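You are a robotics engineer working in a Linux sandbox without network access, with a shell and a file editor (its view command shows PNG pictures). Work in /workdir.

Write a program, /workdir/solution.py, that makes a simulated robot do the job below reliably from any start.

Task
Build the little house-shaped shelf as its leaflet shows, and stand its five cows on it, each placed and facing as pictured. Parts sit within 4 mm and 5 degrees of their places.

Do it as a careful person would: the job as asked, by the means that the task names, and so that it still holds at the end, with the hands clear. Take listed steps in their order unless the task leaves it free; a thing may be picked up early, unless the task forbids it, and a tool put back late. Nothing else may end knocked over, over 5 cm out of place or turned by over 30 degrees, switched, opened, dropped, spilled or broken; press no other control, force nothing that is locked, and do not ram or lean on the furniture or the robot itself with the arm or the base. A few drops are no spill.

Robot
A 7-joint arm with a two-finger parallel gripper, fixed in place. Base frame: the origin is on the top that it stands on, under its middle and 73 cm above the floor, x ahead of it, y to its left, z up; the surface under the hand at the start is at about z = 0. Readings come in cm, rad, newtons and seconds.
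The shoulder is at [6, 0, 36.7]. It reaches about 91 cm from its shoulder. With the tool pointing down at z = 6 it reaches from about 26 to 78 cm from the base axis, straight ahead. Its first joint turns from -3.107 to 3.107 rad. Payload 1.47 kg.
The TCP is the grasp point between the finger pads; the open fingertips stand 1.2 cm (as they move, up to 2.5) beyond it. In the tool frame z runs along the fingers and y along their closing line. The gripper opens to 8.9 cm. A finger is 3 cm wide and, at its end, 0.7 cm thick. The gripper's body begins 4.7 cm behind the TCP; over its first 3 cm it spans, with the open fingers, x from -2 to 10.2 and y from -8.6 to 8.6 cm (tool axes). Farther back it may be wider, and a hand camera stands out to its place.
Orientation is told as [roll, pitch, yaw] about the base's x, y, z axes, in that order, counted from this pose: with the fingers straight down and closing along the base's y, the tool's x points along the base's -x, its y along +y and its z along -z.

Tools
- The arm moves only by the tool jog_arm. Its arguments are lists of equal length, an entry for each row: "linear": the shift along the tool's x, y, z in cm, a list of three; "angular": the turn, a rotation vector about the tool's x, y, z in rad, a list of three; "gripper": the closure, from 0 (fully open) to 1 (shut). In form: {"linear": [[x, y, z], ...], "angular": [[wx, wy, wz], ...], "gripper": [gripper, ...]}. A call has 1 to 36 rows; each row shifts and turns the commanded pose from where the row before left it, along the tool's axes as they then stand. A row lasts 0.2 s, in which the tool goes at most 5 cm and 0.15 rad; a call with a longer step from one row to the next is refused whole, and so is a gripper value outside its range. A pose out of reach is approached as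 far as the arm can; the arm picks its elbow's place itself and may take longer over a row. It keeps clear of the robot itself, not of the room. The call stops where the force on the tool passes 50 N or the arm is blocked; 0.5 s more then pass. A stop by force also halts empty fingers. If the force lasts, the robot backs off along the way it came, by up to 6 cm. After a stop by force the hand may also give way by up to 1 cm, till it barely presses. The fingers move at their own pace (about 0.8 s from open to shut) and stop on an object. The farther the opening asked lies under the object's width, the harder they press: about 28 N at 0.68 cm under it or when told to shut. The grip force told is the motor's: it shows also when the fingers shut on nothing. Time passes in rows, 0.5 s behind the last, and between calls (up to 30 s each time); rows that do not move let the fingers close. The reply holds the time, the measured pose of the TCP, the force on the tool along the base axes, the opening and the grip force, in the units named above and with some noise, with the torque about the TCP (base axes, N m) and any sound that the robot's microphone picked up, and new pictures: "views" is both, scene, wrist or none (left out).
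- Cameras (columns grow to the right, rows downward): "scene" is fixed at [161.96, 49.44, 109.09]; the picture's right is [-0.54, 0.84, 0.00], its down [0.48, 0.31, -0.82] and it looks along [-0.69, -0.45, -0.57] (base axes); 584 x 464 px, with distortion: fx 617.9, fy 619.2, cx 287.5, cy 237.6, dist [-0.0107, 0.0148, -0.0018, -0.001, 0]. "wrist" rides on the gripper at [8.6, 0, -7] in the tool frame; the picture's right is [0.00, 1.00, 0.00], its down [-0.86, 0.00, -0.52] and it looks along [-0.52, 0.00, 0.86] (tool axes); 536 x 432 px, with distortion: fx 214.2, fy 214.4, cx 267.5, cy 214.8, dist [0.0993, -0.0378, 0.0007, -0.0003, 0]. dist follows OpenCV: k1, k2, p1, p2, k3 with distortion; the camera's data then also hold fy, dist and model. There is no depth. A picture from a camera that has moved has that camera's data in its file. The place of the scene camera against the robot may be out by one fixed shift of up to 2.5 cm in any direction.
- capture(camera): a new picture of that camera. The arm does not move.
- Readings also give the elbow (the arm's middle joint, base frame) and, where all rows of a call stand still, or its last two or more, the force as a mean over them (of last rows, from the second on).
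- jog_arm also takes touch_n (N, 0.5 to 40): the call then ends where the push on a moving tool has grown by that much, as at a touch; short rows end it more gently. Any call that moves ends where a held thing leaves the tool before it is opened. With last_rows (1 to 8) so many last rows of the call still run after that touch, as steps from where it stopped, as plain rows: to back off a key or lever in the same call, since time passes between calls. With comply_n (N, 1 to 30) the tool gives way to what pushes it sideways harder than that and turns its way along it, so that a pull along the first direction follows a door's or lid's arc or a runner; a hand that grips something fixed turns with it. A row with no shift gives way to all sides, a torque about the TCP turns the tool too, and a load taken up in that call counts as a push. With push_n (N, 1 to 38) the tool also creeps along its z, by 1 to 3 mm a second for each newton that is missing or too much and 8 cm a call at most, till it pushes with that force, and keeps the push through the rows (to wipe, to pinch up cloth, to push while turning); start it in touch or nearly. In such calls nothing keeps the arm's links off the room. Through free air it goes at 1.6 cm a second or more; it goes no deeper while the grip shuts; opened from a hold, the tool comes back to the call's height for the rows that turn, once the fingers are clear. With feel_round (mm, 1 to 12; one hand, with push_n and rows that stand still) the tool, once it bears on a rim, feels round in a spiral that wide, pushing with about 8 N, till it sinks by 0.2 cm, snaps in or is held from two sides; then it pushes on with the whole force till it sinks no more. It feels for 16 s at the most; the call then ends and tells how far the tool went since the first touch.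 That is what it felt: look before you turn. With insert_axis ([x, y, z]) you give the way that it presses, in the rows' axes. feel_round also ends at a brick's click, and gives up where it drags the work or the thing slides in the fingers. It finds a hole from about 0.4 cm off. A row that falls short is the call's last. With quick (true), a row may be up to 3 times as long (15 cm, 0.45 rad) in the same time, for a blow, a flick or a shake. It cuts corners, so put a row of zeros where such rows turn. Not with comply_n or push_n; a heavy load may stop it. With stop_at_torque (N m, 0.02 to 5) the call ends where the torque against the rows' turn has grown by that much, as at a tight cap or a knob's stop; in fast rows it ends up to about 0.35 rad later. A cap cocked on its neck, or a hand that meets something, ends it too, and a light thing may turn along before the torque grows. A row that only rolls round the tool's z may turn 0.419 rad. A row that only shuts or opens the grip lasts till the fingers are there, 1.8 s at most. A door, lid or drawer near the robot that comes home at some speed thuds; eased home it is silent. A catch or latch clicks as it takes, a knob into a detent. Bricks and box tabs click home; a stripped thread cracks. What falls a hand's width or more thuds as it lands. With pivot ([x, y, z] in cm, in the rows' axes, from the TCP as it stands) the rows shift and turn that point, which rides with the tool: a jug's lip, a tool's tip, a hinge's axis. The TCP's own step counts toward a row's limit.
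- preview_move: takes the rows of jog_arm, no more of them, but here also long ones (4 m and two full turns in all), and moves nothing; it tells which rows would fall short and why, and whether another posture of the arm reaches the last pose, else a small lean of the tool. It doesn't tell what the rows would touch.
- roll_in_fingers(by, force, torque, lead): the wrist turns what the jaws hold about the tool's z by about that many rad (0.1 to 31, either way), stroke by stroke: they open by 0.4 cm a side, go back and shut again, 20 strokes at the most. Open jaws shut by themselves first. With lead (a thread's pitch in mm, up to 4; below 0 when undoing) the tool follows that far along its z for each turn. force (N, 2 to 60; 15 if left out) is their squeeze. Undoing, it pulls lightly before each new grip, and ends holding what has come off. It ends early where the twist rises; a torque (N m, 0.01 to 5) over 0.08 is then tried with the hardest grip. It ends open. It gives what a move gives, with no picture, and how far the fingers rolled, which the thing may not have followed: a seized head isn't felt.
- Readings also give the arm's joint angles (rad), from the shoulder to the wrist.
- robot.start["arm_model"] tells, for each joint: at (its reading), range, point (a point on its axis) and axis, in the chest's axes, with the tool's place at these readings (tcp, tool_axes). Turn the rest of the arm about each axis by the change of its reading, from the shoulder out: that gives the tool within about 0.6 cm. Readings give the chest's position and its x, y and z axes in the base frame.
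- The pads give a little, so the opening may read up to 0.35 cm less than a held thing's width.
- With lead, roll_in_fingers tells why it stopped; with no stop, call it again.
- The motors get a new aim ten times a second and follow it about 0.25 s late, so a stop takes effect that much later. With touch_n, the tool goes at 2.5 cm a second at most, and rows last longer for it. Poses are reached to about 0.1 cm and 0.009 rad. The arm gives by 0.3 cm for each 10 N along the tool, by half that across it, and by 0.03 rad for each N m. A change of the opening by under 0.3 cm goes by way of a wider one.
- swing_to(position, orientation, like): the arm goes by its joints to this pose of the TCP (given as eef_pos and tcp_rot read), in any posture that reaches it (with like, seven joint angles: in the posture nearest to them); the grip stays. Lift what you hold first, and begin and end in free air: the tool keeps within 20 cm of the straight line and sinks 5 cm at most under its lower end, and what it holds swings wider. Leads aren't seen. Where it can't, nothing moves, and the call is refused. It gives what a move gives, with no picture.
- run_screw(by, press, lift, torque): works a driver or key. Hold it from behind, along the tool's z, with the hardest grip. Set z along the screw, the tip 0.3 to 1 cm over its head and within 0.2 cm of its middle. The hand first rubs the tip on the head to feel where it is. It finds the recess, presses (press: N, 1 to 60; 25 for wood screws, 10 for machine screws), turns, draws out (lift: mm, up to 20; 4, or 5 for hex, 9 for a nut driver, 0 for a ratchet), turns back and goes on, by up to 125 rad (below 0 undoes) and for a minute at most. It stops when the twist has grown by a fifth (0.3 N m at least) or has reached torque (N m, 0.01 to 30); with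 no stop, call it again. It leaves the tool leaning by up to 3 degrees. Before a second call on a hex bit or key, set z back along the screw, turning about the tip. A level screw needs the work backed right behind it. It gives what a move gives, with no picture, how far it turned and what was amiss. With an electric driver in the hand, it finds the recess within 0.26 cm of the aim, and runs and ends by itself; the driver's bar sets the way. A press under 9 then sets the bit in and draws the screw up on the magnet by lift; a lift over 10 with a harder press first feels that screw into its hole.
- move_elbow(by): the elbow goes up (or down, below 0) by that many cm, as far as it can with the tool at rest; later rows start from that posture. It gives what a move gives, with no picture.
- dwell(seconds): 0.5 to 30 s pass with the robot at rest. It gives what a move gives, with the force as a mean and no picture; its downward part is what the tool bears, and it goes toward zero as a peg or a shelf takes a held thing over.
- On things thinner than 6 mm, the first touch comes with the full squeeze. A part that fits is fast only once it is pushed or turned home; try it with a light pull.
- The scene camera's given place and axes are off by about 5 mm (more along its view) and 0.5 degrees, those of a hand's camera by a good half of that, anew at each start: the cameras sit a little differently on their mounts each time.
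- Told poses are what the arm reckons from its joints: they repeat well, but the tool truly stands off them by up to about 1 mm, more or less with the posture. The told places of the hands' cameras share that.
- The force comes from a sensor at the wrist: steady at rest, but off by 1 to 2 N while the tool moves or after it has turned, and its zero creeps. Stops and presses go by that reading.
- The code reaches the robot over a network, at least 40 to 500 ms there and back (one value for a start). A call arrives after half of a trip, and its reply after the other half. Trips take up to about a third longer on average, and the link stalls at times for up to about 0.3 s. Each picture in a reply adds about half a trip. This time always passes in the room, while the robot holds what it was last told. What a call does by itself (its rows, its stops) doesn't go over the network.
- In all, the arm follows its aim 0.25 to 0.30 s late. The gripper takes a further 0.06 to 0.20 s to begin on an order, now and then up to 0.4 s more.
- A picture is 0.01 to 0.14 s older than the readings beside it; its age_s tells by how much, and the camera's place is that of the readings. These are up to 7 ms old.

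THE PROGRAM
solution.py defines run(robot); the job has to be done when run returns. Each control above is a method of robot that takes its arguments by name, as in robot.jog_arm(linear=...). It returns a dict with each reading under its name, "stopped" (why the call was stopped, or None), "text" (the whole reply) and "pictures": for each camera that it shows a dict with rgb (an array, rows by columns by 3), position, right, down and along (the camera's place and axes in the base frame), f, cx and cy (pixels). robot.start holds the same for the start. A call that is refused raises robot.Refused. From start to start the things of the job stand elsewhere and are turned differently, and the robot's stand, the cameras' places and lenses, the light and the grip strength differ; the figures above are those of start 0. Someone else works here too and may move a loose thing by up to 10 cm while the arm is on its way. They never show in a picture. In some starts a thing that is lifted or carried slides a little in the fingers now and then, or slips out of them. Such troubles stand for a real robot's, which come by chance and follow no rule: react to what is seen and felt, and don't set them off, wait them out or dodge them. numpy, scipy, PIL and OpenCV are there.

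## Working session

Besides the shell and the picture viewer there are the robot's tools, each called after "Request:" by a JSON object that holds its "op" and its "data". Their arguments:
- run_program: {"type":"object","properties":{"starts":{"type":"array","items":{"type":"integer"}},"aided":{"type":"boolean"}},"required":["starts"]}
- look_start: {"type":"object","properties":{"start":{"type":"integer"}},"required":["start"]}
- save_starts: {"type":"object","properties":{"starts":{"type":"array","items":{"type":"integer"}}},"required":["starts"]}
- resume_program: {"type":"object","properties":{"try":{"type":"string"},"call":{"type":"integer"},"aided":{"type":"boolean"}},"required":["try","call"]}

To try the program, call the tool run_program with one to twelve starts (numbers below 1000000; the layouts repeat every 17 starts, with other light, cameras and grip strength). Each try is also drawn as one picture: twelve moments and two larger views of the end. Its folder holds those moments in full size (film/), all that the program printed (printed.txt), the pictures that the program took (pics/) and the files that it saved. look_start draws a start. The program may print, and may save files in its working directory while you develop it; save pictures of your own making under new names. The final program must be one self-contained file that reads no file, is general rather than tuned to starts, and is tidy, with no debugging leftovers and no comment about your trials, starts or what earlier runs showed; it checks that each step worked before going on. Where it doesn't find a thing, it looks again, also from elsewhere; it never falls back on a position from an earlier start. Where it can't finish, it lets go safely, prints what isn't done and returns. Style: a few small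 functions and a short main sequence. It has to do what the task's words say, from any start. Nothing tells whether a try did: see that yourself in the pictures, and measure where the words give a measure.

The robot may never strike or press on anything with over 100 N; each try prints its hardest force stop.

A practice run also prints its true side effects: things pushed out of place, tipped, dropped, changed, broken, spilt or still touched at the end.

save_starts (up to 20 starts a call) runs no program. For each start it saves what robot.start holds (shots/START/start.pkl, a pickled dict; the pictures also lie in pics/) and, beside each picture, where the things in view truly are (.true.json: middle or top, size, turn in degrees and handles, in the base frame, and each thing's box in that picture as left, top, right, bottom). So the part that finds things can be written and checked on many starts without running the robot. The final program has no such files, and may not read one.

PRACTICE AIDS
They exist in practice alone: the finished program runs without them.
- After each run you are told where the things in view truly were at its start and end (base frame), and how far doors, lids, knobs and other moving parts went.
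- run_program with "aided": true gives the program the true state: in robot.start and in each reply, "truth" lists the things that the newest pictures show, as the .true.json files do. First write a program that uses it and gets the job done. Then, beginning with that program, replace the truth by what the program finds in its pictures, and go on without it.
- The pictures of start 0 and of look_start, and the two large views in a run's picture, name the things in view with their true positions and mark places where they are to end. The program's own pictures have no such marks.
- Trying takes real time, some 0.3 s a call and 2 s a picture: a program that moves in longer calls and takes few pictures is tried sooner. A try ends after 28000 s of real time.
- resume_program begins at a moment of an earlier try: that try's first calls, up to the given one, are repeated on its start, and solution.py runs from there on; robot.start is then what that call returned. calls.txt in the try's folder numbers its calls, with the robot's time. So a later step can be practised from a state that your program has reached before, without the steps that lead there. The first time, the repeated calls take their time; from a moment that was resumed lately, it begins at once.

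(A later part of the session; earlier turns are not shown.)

```bash
cd /workdir; cat src/a_geom.py src/b_arm.py
```

```text
"""Builds the house-shaped cow shelf in the order of its leaflet.

Parts are found by fitting their shapes to the hand camera's pictures. Lengths are in cm and
poses are 4 x 4 matrices. In the plinth's frame x is to the right, y to the back and z up.
"""
from collections import namedtuple
from contextlib import suppress
from functools import cache, cached_property
from itertools import chain, compress, product

import cv2
import numpy as np
from numpy.linalg import inv, norm
from scipy.optimize import least_squares
from scipy.spatial import ConvexHull, cKDTree
from scipy.spatial.transform import Rotation


class Setback(Exception):
    """A step did not go as planned."""


# ---------------------------------------------------------------- geometry

def pose(x=0, y=0, z=0, yaw=0, pitch=0, roll=0):
    return screw([x, y, z, *Rotation.from_euler("ZYX", [yaw, pitch, roll], degrees=True).as_rotvec()])


def screw(six):
    """The pose made of a shift and a rotation vector."""
    result = np.eye(4)
    result[:3, 3], result[:3, :3] = six[:3], Rotation.from_rotvec(six[3:6]).as_matrix()
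    return result


def offset(a, b):
    """The shift and the rotation vector that lead from pose a to pose b, in a's axes."""
    step = inv(a) @ b
    return step[..., :3, 3], Rotation.from_matrix(step[..., :3, :3]).as_rotvec()


def near(a, b, cm, degrees):
    shift, turn = offset(a, b)
    return norm(shift) < cm and norm(turn) < np.radians(degrees)


def up(height, place):
    return pose(z=height) @ place


def apply(poses, points):
    return np.asarray(points) @ poses[..., :3, :3].swapaxes(-1, -2) + poses[..., None, :3, 3]


def box(xs, ys, zs):
    return list(product(xs, ys, zs))


def both(value):
    return -value, value


def prism(half_width, *profile):
    return [(x, y, z) for x, z in profile for y in both(half_width)]


def capsule(*spheres):
    rays = np.array([ray for ray in product(range(-2, 3), repeat=3) if 2 in np.abs(ray)])
    return np.vstack([middle + radius * rays / norm(rays, axis=1)[:, None] for *middle, radius in spheres])


def mirrored(solids, signs):
    return solids + [np.multiply(solid, signs) for solid in solids]


def skin(solids, spacing):
    """Points all over the surface of some convex solids."""
    points = []
    for hull in map(ConvexHull, solids):
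        for corners in hull.points[hull.simplices]:
            n = int(norm(np.ptp(corners, axis=0)) / spacing) + 1
            i, j = np.triu_indices(n + 1)
            points.append(np.c_[i, j - i, n - j] @ corners / n)
    points = np.vstack([*solids, *points])
    return points[np.unique(np.round(points / spacing), axis=0, return_index=True)[1]]


# ---------------------------------------------------------------- the hand and the kit

DOWN = pose(pitch=180)
OVER = pose(roll=180)
ROBOT_STAND = [box(both(14), (-10.5, 24), (9, 10)), box((-13, -8), (17.5, 22.5), (99, 100))]


def fingertip(opening):
    """How far the fingers reach beyond the TCP."""
    return np.sqrt(5.7 ** 2 - (opening / 2 - 0.83) ** 2) - 3.2


def hand_solids(opening):
    y, z = opening / 2, fingertip(opening)
    finger = [box(both(1.55), (y, y + 0.7), (z - 4.2, z - 0.2)) + box(both(1.35), (y, y + 0.7), [z]),
              box(both(0.8), (y, y + 1.5), (z - 4.7, z - 1.05)),
              box(both(1.45), (y + 0.65, y + 1.6), (z - 5.3, z - 4.2)) + box(both(1.9), (0.8, 1.8), [-7.9]),
              box(both(1), [y + 1.8], [z - 4.6]) + box(both(1), (1, 5.3), [-10])
              + box(both(1), [5.55 + 0.76 * y], (-3.55 - 0.76 * y, -4.5 - 0.76 * y))]
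    body = [box(both(2.2), both(3.8), [-4.7]) + box(both(3.75), both(4), [-15.5]),
            box(both(4), both(4), (-29, -15.5)), box((-5.6, -3), both(2), (-12.4, -8.65))]
    camera = [prism(1.25, (8, -8.2), (10.2, -7), (11.3, -8.9), (9.2, -10.2)),
              prism(0.5, (3.3, -12.6), (8.4, -9.1), (9, -9.9), (3.9, -13.4))]
    return mirrored(finger, (1, -1, 1)) + body + camera


@cache
def hand_skin(opening):
    return skin(hand_solids(opening), 0.5)


class Grasp:
    """The tool's pose in a part's frame, and the part's width between the pads."""

    def __init__(self, tool, width):
        self.tool, self.width = tool, width


def grasps(width, spots, leans, rolls=(0,), frame=np.eye(4), turns=(0, 180)):
    """Ways to pinch a part along its y, the best first.

    The pads' lowest corner lies at a spot (x, z). The hand leans toward +x and rolls toward -y.
    At turn 0 the camera is on the side of -x.
    """
    return [Grasp(frame @ pose(roll=roll) @ pose(x, 0, z, pitch=lean)
                  @ pose(-1.55 * np.sign(lean), 0, fingertip(width), yaw=turn) @ DOWN, width)
            for turn, (x, z), lean, roll in product(turns, spots, leans, rolls)]


class Kind:
    """A sort of part: its shape, how it may rest, the grasps to mount it and those to shift it."""

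    def __init__(self, name, colours, solids, rests, firm=(), rough=(), cuts=()):
        self.name, self.colours, self.solids, self.rests = name, colours, solids, rests
        self.firm, self.rough, self.cuts = list(firm), list(rough), cuts

    @cached_property
    def skin(self):
        return skin(self.solids, 0.25)


def cow(colour, **patches):
    head = 1.39, 0, 1.39, 0.89
    legs = [capsule((hoof, 0.56, -1.95, 0.47), (hip, 0.43, -0.57, 0.6)) for hoof, hip in ((-1.64, -1.75), (0.89, 0.58))]
    solids = [capsule((-1.52, 0, -0.08, 1.03), (0.48, 0, -0.06, 0.96)), capsule((0.5, 0, 0.1, 0.7), head),
              capsule(head, (2.15, 0, 1.03, 0.54)), capsule(*[(1.4, y, 1.82, 0.15) for y in both(1.23)])]
    nose_to_rump = [grasp for turn in both(90)
                    for grasp in grasps(5.3, [(0.85, -0.4)], (45, 35, 55), (0, 10, -10), frame=pose(0.12, 0, 0.5, pitch=-17.6) @ pose(yaw=turn))]
    return Kind(colour + " cow", {"pink": 0.3, **patches, colour: 1}, solids + mirrored(legs, (1, -1, 1)),
                [pose(z=2.39), pose(z=1.05, roll=90), pose(z=1.05, roll=-90)],
                grasps(2, [(-0.15, -0.95)], (18, 24, 12), (0, 13, -13, 17, -17)),
                grasps(2, [(-1.8, -1.4)], (-20, -40), (0, 15, -15)) + nose_to_rump)


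PLINTH = Kind("plinth", {"green": 1}, [box(both(11), both(4.7), (0, 2.2))], [pose()],
              cuts=[box((x - 1.84, x + 1.84), (2.61, 3.29), [2.2]) for x in (-5.2, 0, 5.2)]
              + [box((x - 0.54, x + 0.54), (-2.54, 1.54), [2.2]) for x in both(8.8)])
SIDE = Kind("side board", {"green": 1},
            [box((-7.2, 6.6), both(2.8), (-0.7, 0.1)), box((-7.2, -0.85), both(2.8), both(0.7)),
             box((0.23, 6.6), both(2.8), both(0.7)),
             box((-8.68, -7.2), both(2), both(0.5)) + box([-8.8], both(1.88), both(0.38)),
             box((6.6, 8.5), both(1.1), both(0.5)) + box([8.8], both(0.8), both(0.2))],
            [pose(z=z, roll=roll) for roll in (0, 180) for z in (0.7, 1.7)],
            [grasp for frame in (pose(), OVER)
             for grasp in grasps(5.6, [(2, -0.62), (5.3, -0.62)], (45, 55, 35, 25), frame=frame, turns=[0])],
            grasps(5.6, [(-3, -0.55), (3, -0.55)], (0, 30, -30)) + grasps(5.6, [(-3, -0.4), (-6, -0.4)], [0], both(15))
            + grasps(4, [(-9, -0.4)], [0], both(20)) + grasps(2.2, [(8.4, -0.45)], [0], both(28)),
            cuts=[box((-0.85, 0.23), both(2.8), [0.7])])
SLAT = Kind("slat", {"slat": 1, "black": 0.1, "white": 0.1}, [box((-8.8, 7.2), both(1.8), both(0.3)) + box([8.8], [0], both(0.3))],
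            [pose(z=0.3), pose(z=1.3)],
            grasps(3.6, [(1.8, -0.7), (5.7, -0.7)], (45, 35, 55, 62), turns=[0]), grasps(3.6, [(0, -0.22)], (0, 30, -30)))
SHELF = Kind("shelf board", {"green": 1},
             [box(both(8.65), both(2.55), both(0.5)) + box(both(8.4), both(2.82), both(0.35))], [pose(z=0.5)],
             grasps(5.6, [(0, -0.4), (3.8, -0.4), (-3.8, -0.4)], (0, 12, -12, 25, -25)),
             grasps(5.6, [(6.5, -0.4), (-6.5, -0.4)], (0, 30, -30)))
TOP = Kind("top board", {"green": 1}, [box(both(10.4), both(2.8), both(0.5))], [pose(z=0.5)],
           grasps(5.6, [(2.6, -0.45), (-2.6, -0.45)], (42, -42)) + grasps(5.6, [(9, -0.4), (-9, -0.4)], [0]),
           grasps(5.6, [(0, -0.4), (7, -0.4), (-7, -0.4)], (0, 30, -30))
           + [grasp for x in both(10.26) for grasp in grasps(1, [(0, -0.35)], both(42), frame=pose(x, yaw=90))])
ROOF = Kind("roof", {"roof": 1},
            mirrored([prism(2.8, (0, 11.2), (0, 10), (11.5, 0.25), (12.1, 0.95)), box((7.5, 10.4), both(2.8), (0, 1.2))], (-1, 1, 1)),
            [pose(), pose(0, 5.6, 2.8, roll=90)],
            grasps(5.6, [(0, 8.2)], (0, 20, -20, 40, -40)),
            grasps(5.6, [(6, 3.5), (-6, 3.5)], (0, 30, -30))
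            + [grasp for x, slope in ((4.5, -139.7), (-4.5, -40.3))
               for grasp in grasps(0.92, [(0, -0.2)], (45, 55, 35), frame=pose(x, 0, 6.8, pitch=slope, roll=-90))])
BLACK, PINK, BROWN, WHITE, YELLOW = cow("black"), cow("pink"), cow("brown", white=0.4), cow("white", black=0.4), cow("yellow")
LEAFLET = Kind("leaflet", {"white": 1, "slat": 0.5}, [prism(21, (-9.65, 0), (3.85, 26.5), (4, 26.4), (-9.4, 0))], [pose()])
WALL = [box((12, 16), both(60), (59, 60))]

Fit = namedtuple("Fit", "lead_in axes depth stride room")
Step = namedtuple("Step", "kind homes fit")


def step(kind, fit, x, y, z, yaws, pitch=0):
    """A part's place on the plinth, in each of the turns that look alike."""
    return Step(kind, [pose(x, y, z, yaw, pitch) for yaw in yaws], fit)


# How a part goes in: from the lead-in point, against the z of the axes, and so deep. The stride is
# how far apart two tries at the opening are, and room is what the hand needs around it.
MORTISE = Fit((0, 0, 4.5), pose(), 1.6, 0.1, 0.25)
SLOT = Fit((0, 1, 3), pose(), 1.6, 0.04, 0.1)
GROOVES = Fit((0, -8, 0), pose(roll=90), 5.6, 0.1, 1)
TENONS = Fit((0, 0, 3.5), pose(), 2.2, 0.15, 0.1)
TENON_ENDS = Fit((0, 0, 2.5), pose(), 1.2, 0.15, 0.25)
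STANDING = Fit((0, 0, 1.5), pose(), 0, 0, 0.25)

STEPS = [step(SIDE, MORTISE, -8.8, -0.5, 9.4, [180], -90), step(SIDE, MORTISE, 8.8, -0.5, 9.4, [0], -90),
         step(BLACK, STANDING, -4, -0.5, 4.59, [0]), step(PINK, STANDING, 4, -0.5, 4.59, [180]),
         step(SHELF, GROOVES, 0, -0.5, 9.1, [0, 180]),
         *[step(SLAT, SLOT, x, 2.95, 9.4, [90, -90], -90) for x in (-5.2, 5.2, 0)],
         step(BROWN, STANDING, -4, -0.5, 11.95, [0]), step(WHITE, STANDING, 4, -0.5, 11.95, [180]),
         step(TOP, TENONS, 0, -0.5, 16.5, [0, 180]),
         step(YELLOW, STANDING, 0, -0.5, 19.39, [0]),
         step(ROOF, TENON_ENDS, 0, -0.5, 17, [0, 180])]


# ---------------------------------------------------------------- the arm

class Arm:
    """The robot's kinematics and its plain moves."""

    def __init__(self, robot):
        self.robot, self.reply, self.closure = robot, robot.start, 0.0
        self.model = {key: np.array(robot.start["arm_model"][key], float) for key in ("at", "range", "axis", "point")}
        self.model["axis"] /= norm(self.model["axis"], axis=1)[:, None]
        self.model["point"] += robot.start["chest position"]
        self.first = self.aim = self.tool

    @property
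    def tool(self):
        return pose(*self.reply["eef_pos"], *np.degrees(self.reply["tcp_rot"])[::-1]) @ DOWN

    @property
    def joints(self):
        return np.array(self.reply["joint angles"])

    @property
    def opening(self):
        return round(self.reply["width"], 1)

    def forward(self, postures):
        """The tool's poses, and the joints' axes and places, for some postures."""
        moved, axes, points = np.tile(np.eye(4), (len(postures), 1, 1)), [], []
        for axis, point, angles in zip(self.model["axis"], self.model["point"], (postures - self.model["at"]).T):
            axes.append(moved[:, :3, :3] @ axis)
            points.append(apply(moved, [point])[:, 0])
            moved[:, :3, :3] = moved[:, :3, :3] @ Rotation.from_rotvec(np.outer(angles, axis)).as_matrix()
            moved[:, :3, 3] = points[-1] - moved[:, :3, :3] @ point
        return moved @ self.first, np.stack(axes, 1), np.stack(points, 1)

    def solve(self, goals, seed=None):
        """Postures for some poses of the tool, near the seed or elbow-up, and which of them get there with ease."""
        goals = np.array(goals)
        low, high = self.model["range"].T + [[0.15], [-0.15]]
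        low[1:4], high[2] = (-0.9, -0.9, 0.55), 0.9
        postures, keenness = np.tile([0, 0.3, 0, 1.6, 0, 1.2, 0], (len(goals), 1)), np.array([1, 1, 0.4, 1, 0.7, 1, 1])
        wrist = apply(goals, [(0, 0, -24)])[:, 0] - self.model["point"][0]
        postures[:, 0] = np.arctan2(wrist[:, 1], wrist[:, 0])
        if seed is not None:
            postures[:] = seed
        for turn in range(36):
            tools, axes, points = self.forward(postures)
            miss = np.c_[(goals - tools)[:, :3, 3] / 30, Rotation.from_matrix((goals @ inv(tools))[:, :3, :3]).as_rotvec()]
            if seed is None and turn in (0, 1, 2, 18):
                postures[:, 6] = (postures[:, 6] + (miss[:, 3:] * axes[:, 6]).sum(axis=1) + np.pi) % (2 * np.pi) - np.pi
                continue
            ease = np.where((postures == low) | (postures == high), 0.05, keenness)
            slopes = np.dstack([np.cross(axes, tools[:, None, :3, 3] - points) / 30, axes]) * ease[..., None]
            change = (slopes @ np.linalg.solve(slopes.swapaxes(1, 2) @ slopes + 0.002 * np.eye(6), miss[..., None]))[..., 0] * ease
            postures += change / np.maximum(1, abs(change).max(axis=1) / 0.3)[:, None]
            bounded = 6 if seed is None and turn < 18 else 7
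            postures[:, :bounded] = np.clip(postures, low, high)[:, :bounded]
        return postures, abs(miss).max(axis=1) < 0.003

    def rows(self, poses, **options):
        """Goes through the poses, one a row. Returns why it stopped early, or None."""
        for first in range(0, len(poses), 36):
            batch = np.array([self.aim, *poses[first:first + 36]])
            shifts, turns = offset(batch[:-1], batch[1:])
            self.reply = self.robot.jog_arm(linear=shifts.tolist(), angular=turns.tolist(),
                                            gripper=[self.closure] * len(shifts), **options)
            self.aim = self.tool if self.reply["stopped"] else batch[-1]
            if "left the tool" in (self.reply["stopped"] or ""):
                raise Setback("the part slipped out of the fingers")
            if self.reply["stopped"]:
                break
        return self.reply["stopped"]

    def swing(self, start, end):
        """Goes by the joints from one posture to another, in stages that keep it on that path."""
        stages = np.linspace(start, end, int(abs(end - start).max() / 1.2) + 2)[1:]
        for posture, tool in zip(stages, self.forward(stages)[0]):
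            angles = Rotation.from_matrix((tool @ inv(DOWN))[:3, :3]).as_euler("xyz")
            try:
                self.reply = self.robot.swing_to(position=tool[:3, 3].tolist(), orientation=angles.tolist(), like=posture.tolist())
            except self.robot.Refused as why:
                raise Setback(f"the arm refused a move: {why}") from why
            self.aim = self.tool if self.reply["stopped"] else tool
            if self.reply["stopped"]:
                raise Setback(self.reply["stopped"])

    def go(self, goal, pace=1.5):
        """Goes straight to the goal through what should be free air."""
        if not near(self.aim, goal, 0.01, 0.05) and self.line(goal, pace):
            raise Setback(self.reply["stopped"])

    def line(self, goal, pace=1.5, **options):
        """Goes straight to the goal at pace cm a row. Returns why it stopped early, or None."""
        six = np.r_[offset(self.aim, goal)]
        n = int(max(norm(six[:3]) / pace, norm(six[3:]) / 0.05)) + 1
        return self.rows([self.aim @ screw(six * (i + 1) / n) for i in range(n)], **options)

    def open(self, width):
        self.closure = float(np.clip(1 - width / 8.88, 0, 1))
        self.rows([self.aim] * 4)
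```

```bash
cd /workdir; cat src/c_vis.py
```

```text
# ---------------------------------------------------------------- seeing

# Log red/green, log green/blue and log brightness, each less that of the table's wood.
PALETTE = [("wood", 0, 0, 0), ("wood", 0.06, 0.09, -0.6), ("green", -0.55, -0.07, -0.2), ("green", -0.42, -0.03, -1.2),
           ("slat", -0.29, -0.35, 0), ("roof", 0.65, -0.48, -1.2), ("black", -0.08, -0.15, -1),
           ("white", -0.15, -0.23, 0.3), ("pink", 0.11, -0.23, 0), ("brown", 0.23, 0.03, -0.55),
           ("yellow", 0.06, 0.42, 0), ("blue", -0.45, -1, -1)]
COLOUR_SCALE = np.array([[8, 12, 0], [21, -14, 0], [0, 0, 2.5]])


def sample(image, pixels):
    """The image's values at fractional pixels; 0 outside."""
    at = np.float32(pixels).reshape(-1, pixels.shape[-2], 2)
    return cv2.remap(image, at, None, cv2.INTER_LINEAR).reshape(pixels.shape[:-1] + image.shape[2:])


class View:
    """A picture whose pixels are labelled by colour. The array mount corrects the camera's told place."""

    def __init__(self, picture, mount):
        self.picture, self.mount, self.told = picture, mount, np.eye(4)
        self.told[:3] = np.transpose([picture[key] for key in ("right", "down", "along", "position")])
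        self.rgb = cv2.GaussianBlur(np.float32(picture["rgb"]), (0, 0), 0.7)
        tone = np.log(self.rgb + 4) @ np.float32([[1, 0, 0], [-1, 1, 1], [0, -1, 0]])
        woody = ((tone > (0.1, 0.15, 3.8)) & (tone < (0.55, 0.7, 6))).all(axis=2)
        tone = (tone - np.median(tone[woody] if woody.any() else [(0.22, 0.3, 4.9)], axis=0)) @ COLOUR_SCALE.T
        self.label = cKDTree([COLOUR_SCALE @ entry[1:] for entry in PALETTE]).query(tone)[1]
        self.robot = np.zeros(self.label.shape, bool)

    def local(self, points):
        return apply(inv(self.told @ screw(self.mount)), points)

    def project(self, points):
        x, y, z = np.moveaxis(self.local(points), -1, 0)
        z = np.maximum(z, np.hypot(x, y) / 1.7)
        x, y, (k1, k2, p1, p2, _) = x / z, y / z, self.picture["dist"]
        r = x * x + y * y
        gain = 1 + k1 * r + k2 * r * r + 2 * p1 * y + 2 * p2 * x
        return np.stack([(x * gain + p2 * r) * self.picture["f"] + self.picture["cx"],
                         (y * gain + p1 * r) * self.picture["fy"] + self.picture["cy"]], axis=-1)

    def coloured(self, colours):
        return np.float32([colours.get(entry[0], 0) for entry in PALETTE])[self.label]

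    def silhouette(self, solids, place, rim=0):
        mask = np.zeros(self.label.shape, np.uint8)
        for solid in solids:
            corners = apply(place, solid)
            if len(corners) < 20:
                corners = np.linspace(corners[:, None], corners, 5).reshape(-1, 3)
            corners = corners[self.local(corners)[:, 2] > 0.5]
            if len(corners):
                cv2.fillConvexPoly(mask, cv2.convexHull(np.int32(self.project(corners) * 16)), 1, shift=4)
        return cv2.dilate(mask, None, iterations=rim) > 0

    def depths(self, kind, place):
        """How far away a part is, at its pixels and those close by."""
        points, depths = apply(place, kind.skin), np.full(self.label.shape, 999, np.float32)
        pixels = np.int32(self.project(points))[:, ::-1]
        shown = ((pixels >= 0) & (pixels < depths.shape)).all(axis=1)
        np.minimum.at(depths, tuple(pixels[shown].T), np.float32(norm(self.local(points[shown]), axis=1)))
        return cv2.erode(depths, np.ones((15, 15)))

    def outline(self, solids, place):
        """Points on the outline of some solids, in their frame, and the outward normals in the picture."""
        points, ahead = [], []
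        for solid in solids:
            rays = self.local(apply(place, solid))
            ring = np.array(solid)[cv2.convexHull(np.float32(rays[:, :2] / np.maximum(rays[:, 2:], 0.1)), returnPoints=False)[:, 0]]
            ring = np.vstack([ring, ring[:1]])
            way = np.r_[0, np.cumsum(norm(np.diff(ring, axis=0), axis=1))]
            for into, lead in ((points, 0), (ahead, 0.01)):
                into.extend(np.transpose([np.interp(np.arange(0.15, way[-1] - 0.02, 0.3) + lead, way, axis) for axis in ring.T]))
        pixels = self.project(apply(place, points))
        normals = (self.project(apply(place, ahead)) - pixels)[:, ::-1] * (1, -1)
        normals /= norm(normals, axis=1)[:, None] + 1e-9
        outer = sample(np.float32(self.silhouette(solids, place)), pixels + 2 * normals) < 0.3
        return np.array(points)[outer], normals[outer]

    def edges(self, kind, place, clear, span):
        """Points of a part's outline and cuts that are in plain view, with the edges found within span pixels of them."""
        rings = [self.outline(solids, place) for solids in [kind.solids] + [[cut] for cut in kind.cuts]
                 if solids is kind.solids or (inv(place) @ self.told)[2, 3] > 4]
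        points, normals = map(np.vstack, zip(*rings))
        on_cut = np.arange(len(points)) >= len(rings[0][0])
        across = self.project(apply(place, points))[:, None] + np.arange(-span - 2, span + 2.1, 0.25)[:, None] * normals[:, None]
        seen = sample(np.float32(clear), across)[:, 4 * span:-4 * span].min(axis=1) > 0.9
        own, rgb = sample(np.float32((self.coloured(kind.colours) > 0) & clear), across), sample(self.rgb, across)
        rise, inner, outer, close = rgb[:, 10:-6] - rgb[:, 6:-10], own[:, :-16], own[:, 16:], span < 4
        slope = np.where(on_cut[:, None], rise[..., 1] * outer * close,
                         norm(rise, axis=2) * np.maximum(inner - outer > 0.4, 0.4 * inner * close))
        peak = slope.argmax(axis=1)[:, None]
        weight = np.maximum(slope - 0.7 * slope.max(axis=1)[:, None], 1e-9) * (abs(np.arange(slope.shape[1]) - peak) < 6)
        found = (weight[..., None] * across[:, 8:-8]).sum(axis=1) / weight.sum(axis=1)[:, None]
        found[slope.max(axis=1) < 3] = np.nan
        return Edges(points[seen], normals[seen], found[seen], on_cut[seen], seen.mean())


Edges = namedtuple("Edges", "points normals found on_cut in_view")
Match = namedtuple("Match", "place quality in_view cuts")
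RESTING = (3, 3, 0.03, 0.001, 0.001, 0.5)


def refine(kind, guess, sights, play=RESTING, axes=None, spans=(6, 4, 2, 2), calibrate=False, felt=None):
    """Fits a part's edges to some (view, clear pixels) pairs.

    play is how far the part may plausibly be off along and about the given axes.
    felt is a point of the part and the plane in which a touch has shown it to lie.
    """
    axes, mount = pose(*guess[:3, 3]) if axes is None else axes, sights[0][0].mount
    scale = np.r_[play, [0.3] * 3, [0.01] * 3][:12 if calibrate else 6]
    state = np.r_[np.zeros(6), mount][:len(scale)] / scale

    def misses(state):
        if calibrate:
            mount[:] = (state * scale)[6:]
        place = axes @ screw(state * scale) @ inv(axes) @ guess
        return place, np.concatenate([((view.project(apply(place, some.points)) - some.found) * some.normals).sum(axis=1)
                                      for (view, _), some in zip(sights, edges)])

    def residuals(state):
        place, miss = misses(state)
        miss = np.nan_to_num(miss) / (0.25 * span)
        return np.r_[np.sign(miss) * np.sqrt(np.log1p(miss ** 2)) * 0.4, state, 50 * felt[1] @ place @ felt[0] if felt else 0]

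    place = guess
    for span in spans:
        edges = [view.edges(kind, place, clear, span) for view, clear in sights]
        state = least_squares(residuals, state, method="lm", xtol=1e-4, ftol=1e-4).x
        place, miss = misses(state)
    met, on_cut = abs(miss) < 1.3, np.concatenate([some.on_cut for some in edges])
    inside = np.concatenate([view.coloured(kind.colours)[view.silhouette(kind.solids, place) & clear] for view, clear in sights])
    quality = agreement(np.vstack([some.normals for some in edges])[~on_cut], met[~on_cut])
    return Match(place, quality * min(1, 3 * (inside == 1).sum() / (len(inside) + 1)), max(some.in_view for some in edges),
                 (met[on_cut] - 0.25).sum() / (on_cut.sum() + 5))


def agreement(normals, met):
    """The share of the outline that met an edge, with most weight on the direction in which it is least."""
    share, slack = met.sum() / (len(met) + 3), 6 * np.eye(2)
    return np.linalg.eigvals(inv(normals.T @ normals + slack) @ (normals[met].T @ normals[met] + share * slack)).real.min()


def candidates(kind, rest, sights, middle, radius):
    """The poses around a point that best explain where the part's colour is in the pictures."""
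    body = apply(rest, kind.skin)
    cell = max(0.5, abs(body).max() / 22)
    size = int(radius / cell) + 30
    ground = np.moveaxis(np.mgrid[-size:size, -size:size] * cell, 0, -1) + middle[:2]
    cells = np.array([np.dstack([ground, np.full(ground.shape[:2], z)]) for z in np.arange(0, body[:, 2].max() + cell, cell)])
    votes = sum(sample(np.float32(np.dstack([view.coloured(kind.colours) * clear, clear])), view.project(cells))
                for view, clear in sights)
    share = (votes[..., 0] + 0.02) / (votes[..., 1] + 0.1)
    i, j = np.nonzero((share.max(axis=0) > 0.5) & (norm(ground - middle[:2], axis=2) < radius))
    probes = np.random.default_rng(0).uniform(-28, 28, (20000, 2))
    gap, nearest = cKDTree(body[:, :2] / cell).query(probes, distance_upper_bound=3)

    def mean_share(chosen, yaw):
        x, y, z = np.int32(np.round(apply(pose(yaw=yaw), np.c_[probes[chosen], body[nearest[chosen], 2] / cell][:100]))).T
        return share[z, i[:, None] + x, j[:, None] + y].mean(axis=1)

    yaws, spots = np.arange(0, 360, 5), ground[i, j]
    score = np.array([mean_share(gap < 0.3, yaw) * (1 - mean_share(abs(gap - 2) < 0.8, yaw)) ** 2 for yaw in yaws])
    for _ in range(6 if len(spots) else 0):
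        turn, spot = np.unravel_index(score.argmax(), score.shape)
        yield pose(*spots[spot], 0, yaws[turn]) @ rest
        score[np.ix_(np.cos(np.radians(yaws - yaws[turn])) > 0.6, norm(spots - spots[spot], axis=1) < 6 * cell)] = 0


def best(matches):
    return max(matches, default=Match(None, 0, 0, 0),
               key=lambda match: match.quality * min(1, 1.5 * match.in_view) + 0.4 * match.cuts)


def search(kind, sights, middle, radius, guesses=()):
    """The best match for a part that rests within radius of a point."""
    guesses = chain(guesses, *[candidates(kind, rest, sights, middle, radius) for rest in kind.rests])
    return best(refine(kind, guess, sights) for guess in guesses)
```

```bash
cd /workdir; cat src/d_bench.py src/d_plan.py
```

```text
# ---------------------------------------------------------------- the work table

CELL = 0.2
SURE = 0.45


class Part:
    """A thing on the table. Once it is mounted, home is its pose on the plinth."""

    def __init__(self, kind):
        self.kind, self.place, self.home = kind, None, None

    @property
    def points(self):
        return apply(self.place, self.kind.skin)


def cells(points):
    return tuple(np.moveaxis(np.clip(np.int32(points[..., :2] / CELL + 600), 0, 1199), -1, 0))


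def height_map(points, margin):
    """How high some points stand over each cell of the table, widened and raised by the margin."""
    heights = np.zeros((1200, 1200), np.float32)
    np.maximum.at(heights, cells(points), np.float32(points[:, 2] + margin))
    return cv2.dilate(heights, cv2.getStructuringElement(cv2.MORPH_ELLIPSE, (2 * round(margin / CELL) + 1,) * 2))


def above(heights, poses, body):
    """For each pose, whether all of the body's points stay above the height map."""
    return np.array([(points[:, 2] > heights[cells(points)]).all() for points in (apply(place, body) for place in poses)], bool)


class Bench:
    """Keeps track of where the parts are, and moves the hand among them."""

    def __init__(self, robot):
        self.arm, self.mount = Arm(robot), np.zeros(6)
        self.parts = [Part(kind) for kind in (PLINTH, LEAFLET, ROOF, TOP, SHELF, SIDE, SIDE, SLAT, SLAT, SLAT,
                                              YELLOW, PINK, BROWN, WHITE, BLACK)]
        self.plinth, self.leaflet = self.parts[:2]
        self.fixtures, self.racks, self.bare = skin(ROBOT_STAND, 0.4), [], None
        self.held, self.in_hand = None, None

    def others(self, *left_out):
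        return [part for part in self.parts if part.place is not None and part not in (self.held, *left_out)]

    def house(self):
        return [part for part in self.parts if part.home is not None]

    def loose(self):
        return [part for part in self.others(self.plinth, self.leaflet) if part.home is None]

    def move(self, part, place):
        part.place = place
        for member in self.house() if part is self.plinth else ():
            member.place = place @ member.home

    def heights(self, margin, left_out=()):
        return height_map(np.vstack([self.fixtures] + [part.points for part in self.others(*left_out)]), margin)

    def can_reach(self, tools, opening, heights):
        """Which poses of the tool are clear of everything and in reach, also from a little above."""
        good = above(heights, tools, hand_skin(opening))
        for lift in (0, 5):
            if good.any():
                good[good] = self.arm.solve(up(lift, np.array(tools)[good]))[1]
        return good

    def travel_over(self, goal, opening=None):
        """Goes up and across to above the goal, no higher than the things in between demand."""
        arm, heights = self.arm, np.maximum(self.heights(2), 1.5)
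        body = np.vstack([hand_skin(arm.opening), hand_skin(opening or arm.opening)])[::3]
        if self.held:
            body = np.vstack([body, apply(self.in_hand, self.held.kind.skin[::5])])
        lifts = np.array([pose(z=z) for z in range(40)])
        rise, fall = arm.solve(lifts @ arm.aim, arm.joints)[0], arm.solve(lifts @ goal, arm.solve([goal])[0][0])[0]
        for level in range(0, 56, 2):
            i, j = np.int32(np.clip([level - arm.aim[2, 3], level - goal[2, 3]], 0, 39))
            path = arm.forward(np.linspace(rise[i], fall[j], 60))[0]
            if above(heights, path, body).all():
                arm.go(path[0] if i else arm.aim, 2.5)
                if opening:
                    arm.open(opening)
                return arm.swing(rise[i], fall[j])
        raise Setback("there is no free way for the hand")

    def travel(self, goal, opening=None):
        self.travel_over(goal, opening)
        self.arm.go(goal, 2.5)

    def view(self):
        arm = self.arm
        arm.rows([arm.aim], views="wrist")
        view = View(arm.reply["pictures"]["wrist"], self.mount)
        view.robot = view.silhouette(hand_solids(arm.opening)[:8], arm.tool, 4) | view.silhouette(ROBOT_STAND[:1], pose(), 2)
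        view.robot[355:] = True
        return view

    def look_at(self, point, distance, bearing=0, leans=(20, 0, 35)):
        """A picture of a point from about that far. At bearing 0 the camera is on the hand's outer side."""
        tools = [pose(*point, outward(point) + 180 + bearing + turn, lean) @ pose(z=distance + back) @ DOWN
                 for back, turn, lean in product((0, 8, 20, 35), (0, 30, -30, 70, -70), leans)]
        for tool in compress(tools, self.can_reach(tools, self.arm.opening, self.heights(3))):
            with suppress(Setback):
                self.travel(tool)
                return self.view()
        raise Setback("there is no place to look from")

    def sights(self, part, views, place=None):
        """Pairs each view with its pixels where nothing hides the part or may be taken for it."""
        result = []
        for view in views:
            hidden, depths = view.robot.copy(), None if place is None else view.depths(part.kind, place)
            for other in self.others(part):
                matters = place is None or other.kind.colours == part.kind.colours or view.depths(other.kind, other.place) < depths
                hidden |= view.silhouette(other.kind.solids, other.place, 1) & matters
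            if self.held not in (None, part):
                hidden |= view.silhouette(self.held.kind.solids, self.arm.tool @ self.in_hand, 2)
            result.append((view, ~hidden))
        return result

    def find(self, part, views, middle, radius):
        """Searches the views for a part; notes its place and tells whether it is there."""
        match = search(part.kind, self.sights(part, views), middle, radius, [] if part.place is None else [part.place])
        if match.quality > SURE and match.in_view > 0.3:
            self.move(part, match.place)
            return True
        return False

    def check(self, part, view, place, axes=None, leaps=(), **freedom):
        """Fits a part that should be close to the given place, or else a leap (in the axes) away from it."""
        sights = self.sights(part, [view], place)
        match = refine(part.kind, place, sights, axes=axes, **freedom)
        if match.quality < 0.7:
            other = best(refine(part.kind, axes @ leap @ inv(axes) @ place, sights, axes=axes, **freedom) for leap in leaps)
            if other.quality > match.quality + 0.15:
                return other
        return match

    def follow_plinth(self, view):
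        """The plinth slides easily, so each picture of it updates its place."""
        plinth = self.plinth
        match = self.check(plinth, view, plinth.place, plinth.place, [pose(x, y) for x, y in product((-1.2, 0, 1.2), repeat=2)],
                           play=(0.15, 0.15, 0.001, 0.001, 0.001, 0.015))
        if match.quality > SURE:
            self.move(plinth, match.place)
        elif match.in_view > 0.15:
            raise Setback("the plinth is not where it was")

    def notice_changes(self, view):
        """Follows the loose parts near the hand that the view shows to have moved."""
        for part in self.loose():
            if near(part.place, self.arm.tool, 25, 181):
                match = self.check(part, view, part.place)
                if match.quality < SURE / 2 and match.in_view > 0.5:
                    self.find(part, [view], part.place[:3, 3], 12)

    def seek(self, part, middle):
        """Looks for a part close up, first at the given point and then farther and farther from it."""
        ring = [apply(pose(*middle[:2], yaw=yaw), [(reach, 0, 1)])[0] for reach in (16, 36) for yaw in range(0, 360, 1440 // reach)]
        looks, views = [((*middle[:2], 1), 15, bearing) for bearing in (0, 100, -100)], []
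        for point, distance, bearing in looks + [(point, 24, 0) for point in ring if 22 < norm(point) < 88]:
            views.append(self.look_at(point, distance, bearing))
            if self.find(part, views[-3:], np.array(point), distance):
                return
        raise Setback(f"the {part.kind.name} is nowhere to be seen")


def outward(point):
    """The direction, in degrees, from the shoulder to a point."""
    return np.degrees(np.arctan2(point[1], point[0] - 6))


def overview(bench):
    """Pictures from high above the place where the fixed camera shows green parts, and that place."""
    arm, views = bench.arm, []
    scene = View(arm.robot.start["pictures"]["scene"], np.zeros(6))
    ground = np.array(box(range(-85, 86), range(-85, 86), [1]))
    green = ground[(sample(scene.coloured(PLINTH.colours), scene.project(ground)) > 0.9) & (norm(ground, axis=1) < 85)]
    middle = np.median(green, axis=0) if len(green) > 50 else arm.tool[:3, 3]
    arm.go(up(41 - arm.aim[2, 3], arm.aim), 3)
    for turn in (-50, -20, 10, 40):
        bench.travel(pose(6, yaw=outward(middle) + turn) @ pose(42, 0, 41, 180, 26) @ DOWN)
        views.append(bench.view())
    return views, middle


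def bare_table(bench, views):
    """Points of the table, between the robot and the kit's outermost parts, where no foreign thing lies."""
    frame = bench.leaflet.place
    kit = apply(inv(frame), np.vstack([part.points for part in bench.loose()]))
    front = min(kit[:, 0].min(), inv(frame)[0, 3])
    points = apply(frame, box(np.arange(front, kit[:, 0].max()), np.arange(kit[:, 1].min(), kit[:, 1].max()), [0]))
    foreign = [sample(view.coloured({"roof": 1, "blue": 1, "black": 1, "green": 1}) * clear, view.project(points))
               for view, clear in bench.sights(None, views)]
    return points[np.sum(foreign, axis=0) < len(views) / 2, :2]


def survey(bench):
    """Finds the plinth, calibrates the hand camera on it, and finds everything else."""
    (views, middle), plinth, leaflet = overview(bench), bench.plinth, bench.leaflet
    leaflet.place = search(LEAFLET, bench.sights(leaflet, views), middle, 50).place
    if leaflet.place is None:
        raise Setback("the leaflet is nowhere to be seen")
    bench.fixtures = np.vstack([bench.fixtures, apply(leaflet.place, skin(WALL, 0.5))])
    if not bench.find(plinth, views, middle, 50):
        bench.seek(plinth, middle)
    for bearing, distance, lean in ((-100, 18, 35), (-20, 14, 0), (50, 14, 30), (130, 18, 5)):
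        views.append(bench.look_at(plinth.place[:3, 3], distance, bearing, (lean, 15)))
    sights = bench.sights(plinth, views)
    plinth.place = refine(PLINTH, plinth.place, sights, calibrate=True).place
    plinth.place = best(refine(PLINTH, plinth.place @ pose(yaw=yaw), sights) for yaw in (0, 180)).place
    for part in [part for part in bench.parts[2:] if not bench.find(part, views, plinth.place[:3, 3], 60)]:
        bench.seek(part, plinth.place[:3, 3])
    bench.racks = [(part.kind, part.place) for part in bench.parts if part.kind in (SIDE, SLAT)]
    bench.bare = cKDTree(bare_table(bench, views[:4]))


# ---------------------------------------------------------------- planning

PLAY_AT_PICKING, PLAY_AT_RELEASE = 1.2, 0.5
ROOMY, TIGHT = 1.2, 0.4

Move = namedtuple("Move", "part grasp home parking")


def room_in_house(bench, tool, width):
    """How far the opened hand, at this pose in the plinth's frame, stays from what is built so far."""
    house = np.vstack([PLINTH.skin] + [apply(member.home, member.kind.skin) for member in bench.house()])
    points = apply(inv(tool), house)
    faces = [ConvexHull(solid).equations for solid in hand_solids(width + PLAY_AT_RELEASE)]
    return min((face[:, :3] @ points.T + face[:, 3:]).max(axis=0).min() for face in faces)


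def ways_to_mount(bench, step):
    """For each grasp with which the hand fits into the house as it now stands, the home to take the part to."""
    ways = [(grasp, home) for grasp, home in product(step.kind.firm, step.homes)
            if room_in_house(bench, home @ grasp.tool, grasp.width) > step.fit.room]
    heights = bench.heights(1, [bench.plinth, *bench.house()])
    for shift in (pose(), pose(*step.fit.lead_in)):
        tools = [bench.plinth.place @ shift @ home @ grasp.tool for grasp, home in ways]
        ways = list(compress(ways, bench.can_reach(tools, 6, heights)))
    return dict(ways)


def takes(bench, grasp, places, heights):
    """At which of these places the hand can take a part, or put it down, with this grasp."""
    return bench.can_reach(np.reshape(places, (-1, 4, 4)) @ grasp.tool, grasp.width + PLAY_AT_PICKING, heights)


def parking_places(bench, part):
    """Free places on the battens and on the table where a part can be put down, the best first."""
    for (kind, place), yaw in product(bench.racks, (0, 180)):
        if kind is part.kind and not any(near(place, other.place, 5, 181) for other in bench.others(part)):
            yield place @ pose(yaw=yaw)
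    taken = [part.points for part in bench.others(part)] + [apply(place, kind.skin) for kind, place in bench.racks]
    taken = cKDTree(np.vstack([bench.fixtures, *taken])[::3, :2])
    spots = np.array([spot for spot in bench.bare.data[::7] if 26 < norm(spot) < 74])
    merit = np.minimum(taken.query(spots)[0], 12) - 0.05 * norm(spots - part.place[:2, 3], axis=1)
    rest = part.kind.rests[0] @ (OVER if part.place[2, 2] < -0.5 else pose())
    for spot, yaw in product(spots[np.argsort(-merit)[:60]], range(0, 360, 20)):
        place = pose(*spot, 0, yaw) @ rest
        points = apply(place, part.kind.skin[::20])[:, :2]
        if bench.bare.query(points)[0].max() < 1.5 and taken.query(points, distance_upper_bound=3)[0].min() > 2.2:
            yield place


def parking_move(bench, part, options, places):
    """A move that takes the part, with one of the grasps, to the first of the places that the hand gets to; or None."""
    for margin in (ROOMY, TIGHT):
        heights = bench.heights(margin, [part])
        for grasp in options:
            for place in compress(places, takes(bench, grasp, places, heights)):
                return Move(part, grasp, None, place)
    return None


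def approaches(bench, part):
    """For each grasp that only loose parts could hinder: the grasp, whether it is tight, and the parts in its way."""
    loose = [other for other in bench.loose() if other is not part and near(part.place, other.place, 35, 181)]
    maps = [height_map(other.points, TIGHT) for other in loose]
    fixed, roomy = bench.heights(TIGHT, bench.loose()), bench.heights(ROOMY, [part])
    for grasp in part.kind.firm + part.kind.rough:
        tools, hand = [part.place @ grasp.tool], hand_skin(grasp.width + PLAY_AT_PICKING)
        if takes(bench, grasp, part.place, fixed)[0]:
            yield grasp, not above(roomy, tools, hand)[0], [other for other, heights in zip(loose, maps) if not above(heights, tools, hand)[0]]


def clear_away(bench, part, hand):
    """A move that takes a part out of the way of the hand, given as points; or None."""
    hand = cKDTree(hand[hand[:, 2] < part.points[:, 2].max() + 2, :2])
    free = sorted((way for way in approaches(bench, part) if not way[2]), key=lambda way: way[1])
    places = [place for place in parking_places(bench, part) if hand.query(apply(place, part.kind.skin[::50])[:, :2])[0].min() > 4]
    return parking_move(bench, part, [grasp for grasp, _, _ in free], places)


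def plan(bench, step, failed):
    """The next move toward a step: the part goes home, or to where it is easier to take, or one in its way is put aside."""
    ways = ways_to_mount(bench, step)

    @cache
    def handy_places(part):
        places, heights = list(parking_places(bench, part)), bench.heights(ROOMY, [part])
        good = [takes(bench, grasp, places, heights) for grasp in ways if grasp not in failed]
        return list(compress(places, np.any(good, axis=0))) if good else []

    options = [(len(blockers) + 0.9 * (grasp not in ways) + 0.4 * tight + 0.5 * failed.count(grasp), part, grasp, blockers)
               for part in bench.loose() if part.kind is step.kind for grasp, tight, blockers in approaches(bench, part)]
    for _, part, grasp, blockers in sorted(options, key=lambda option: (option[0], (step.kind.firm + step.kind.rough).index(option[2]))):
        move = Move(part, grasp, ways[grasp], None) if grasp in ways else parking_move(bench, part, [grasp], handy_places(part))
        if move and blockers:
            move = clear_away(bench, blockers[0], apply(part.place @ grasp.tool, hand_skin(grasp.width)))
        if move:
            return move
    raise Setback(f"the hand cannot get at the {step.kind.name}")
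```

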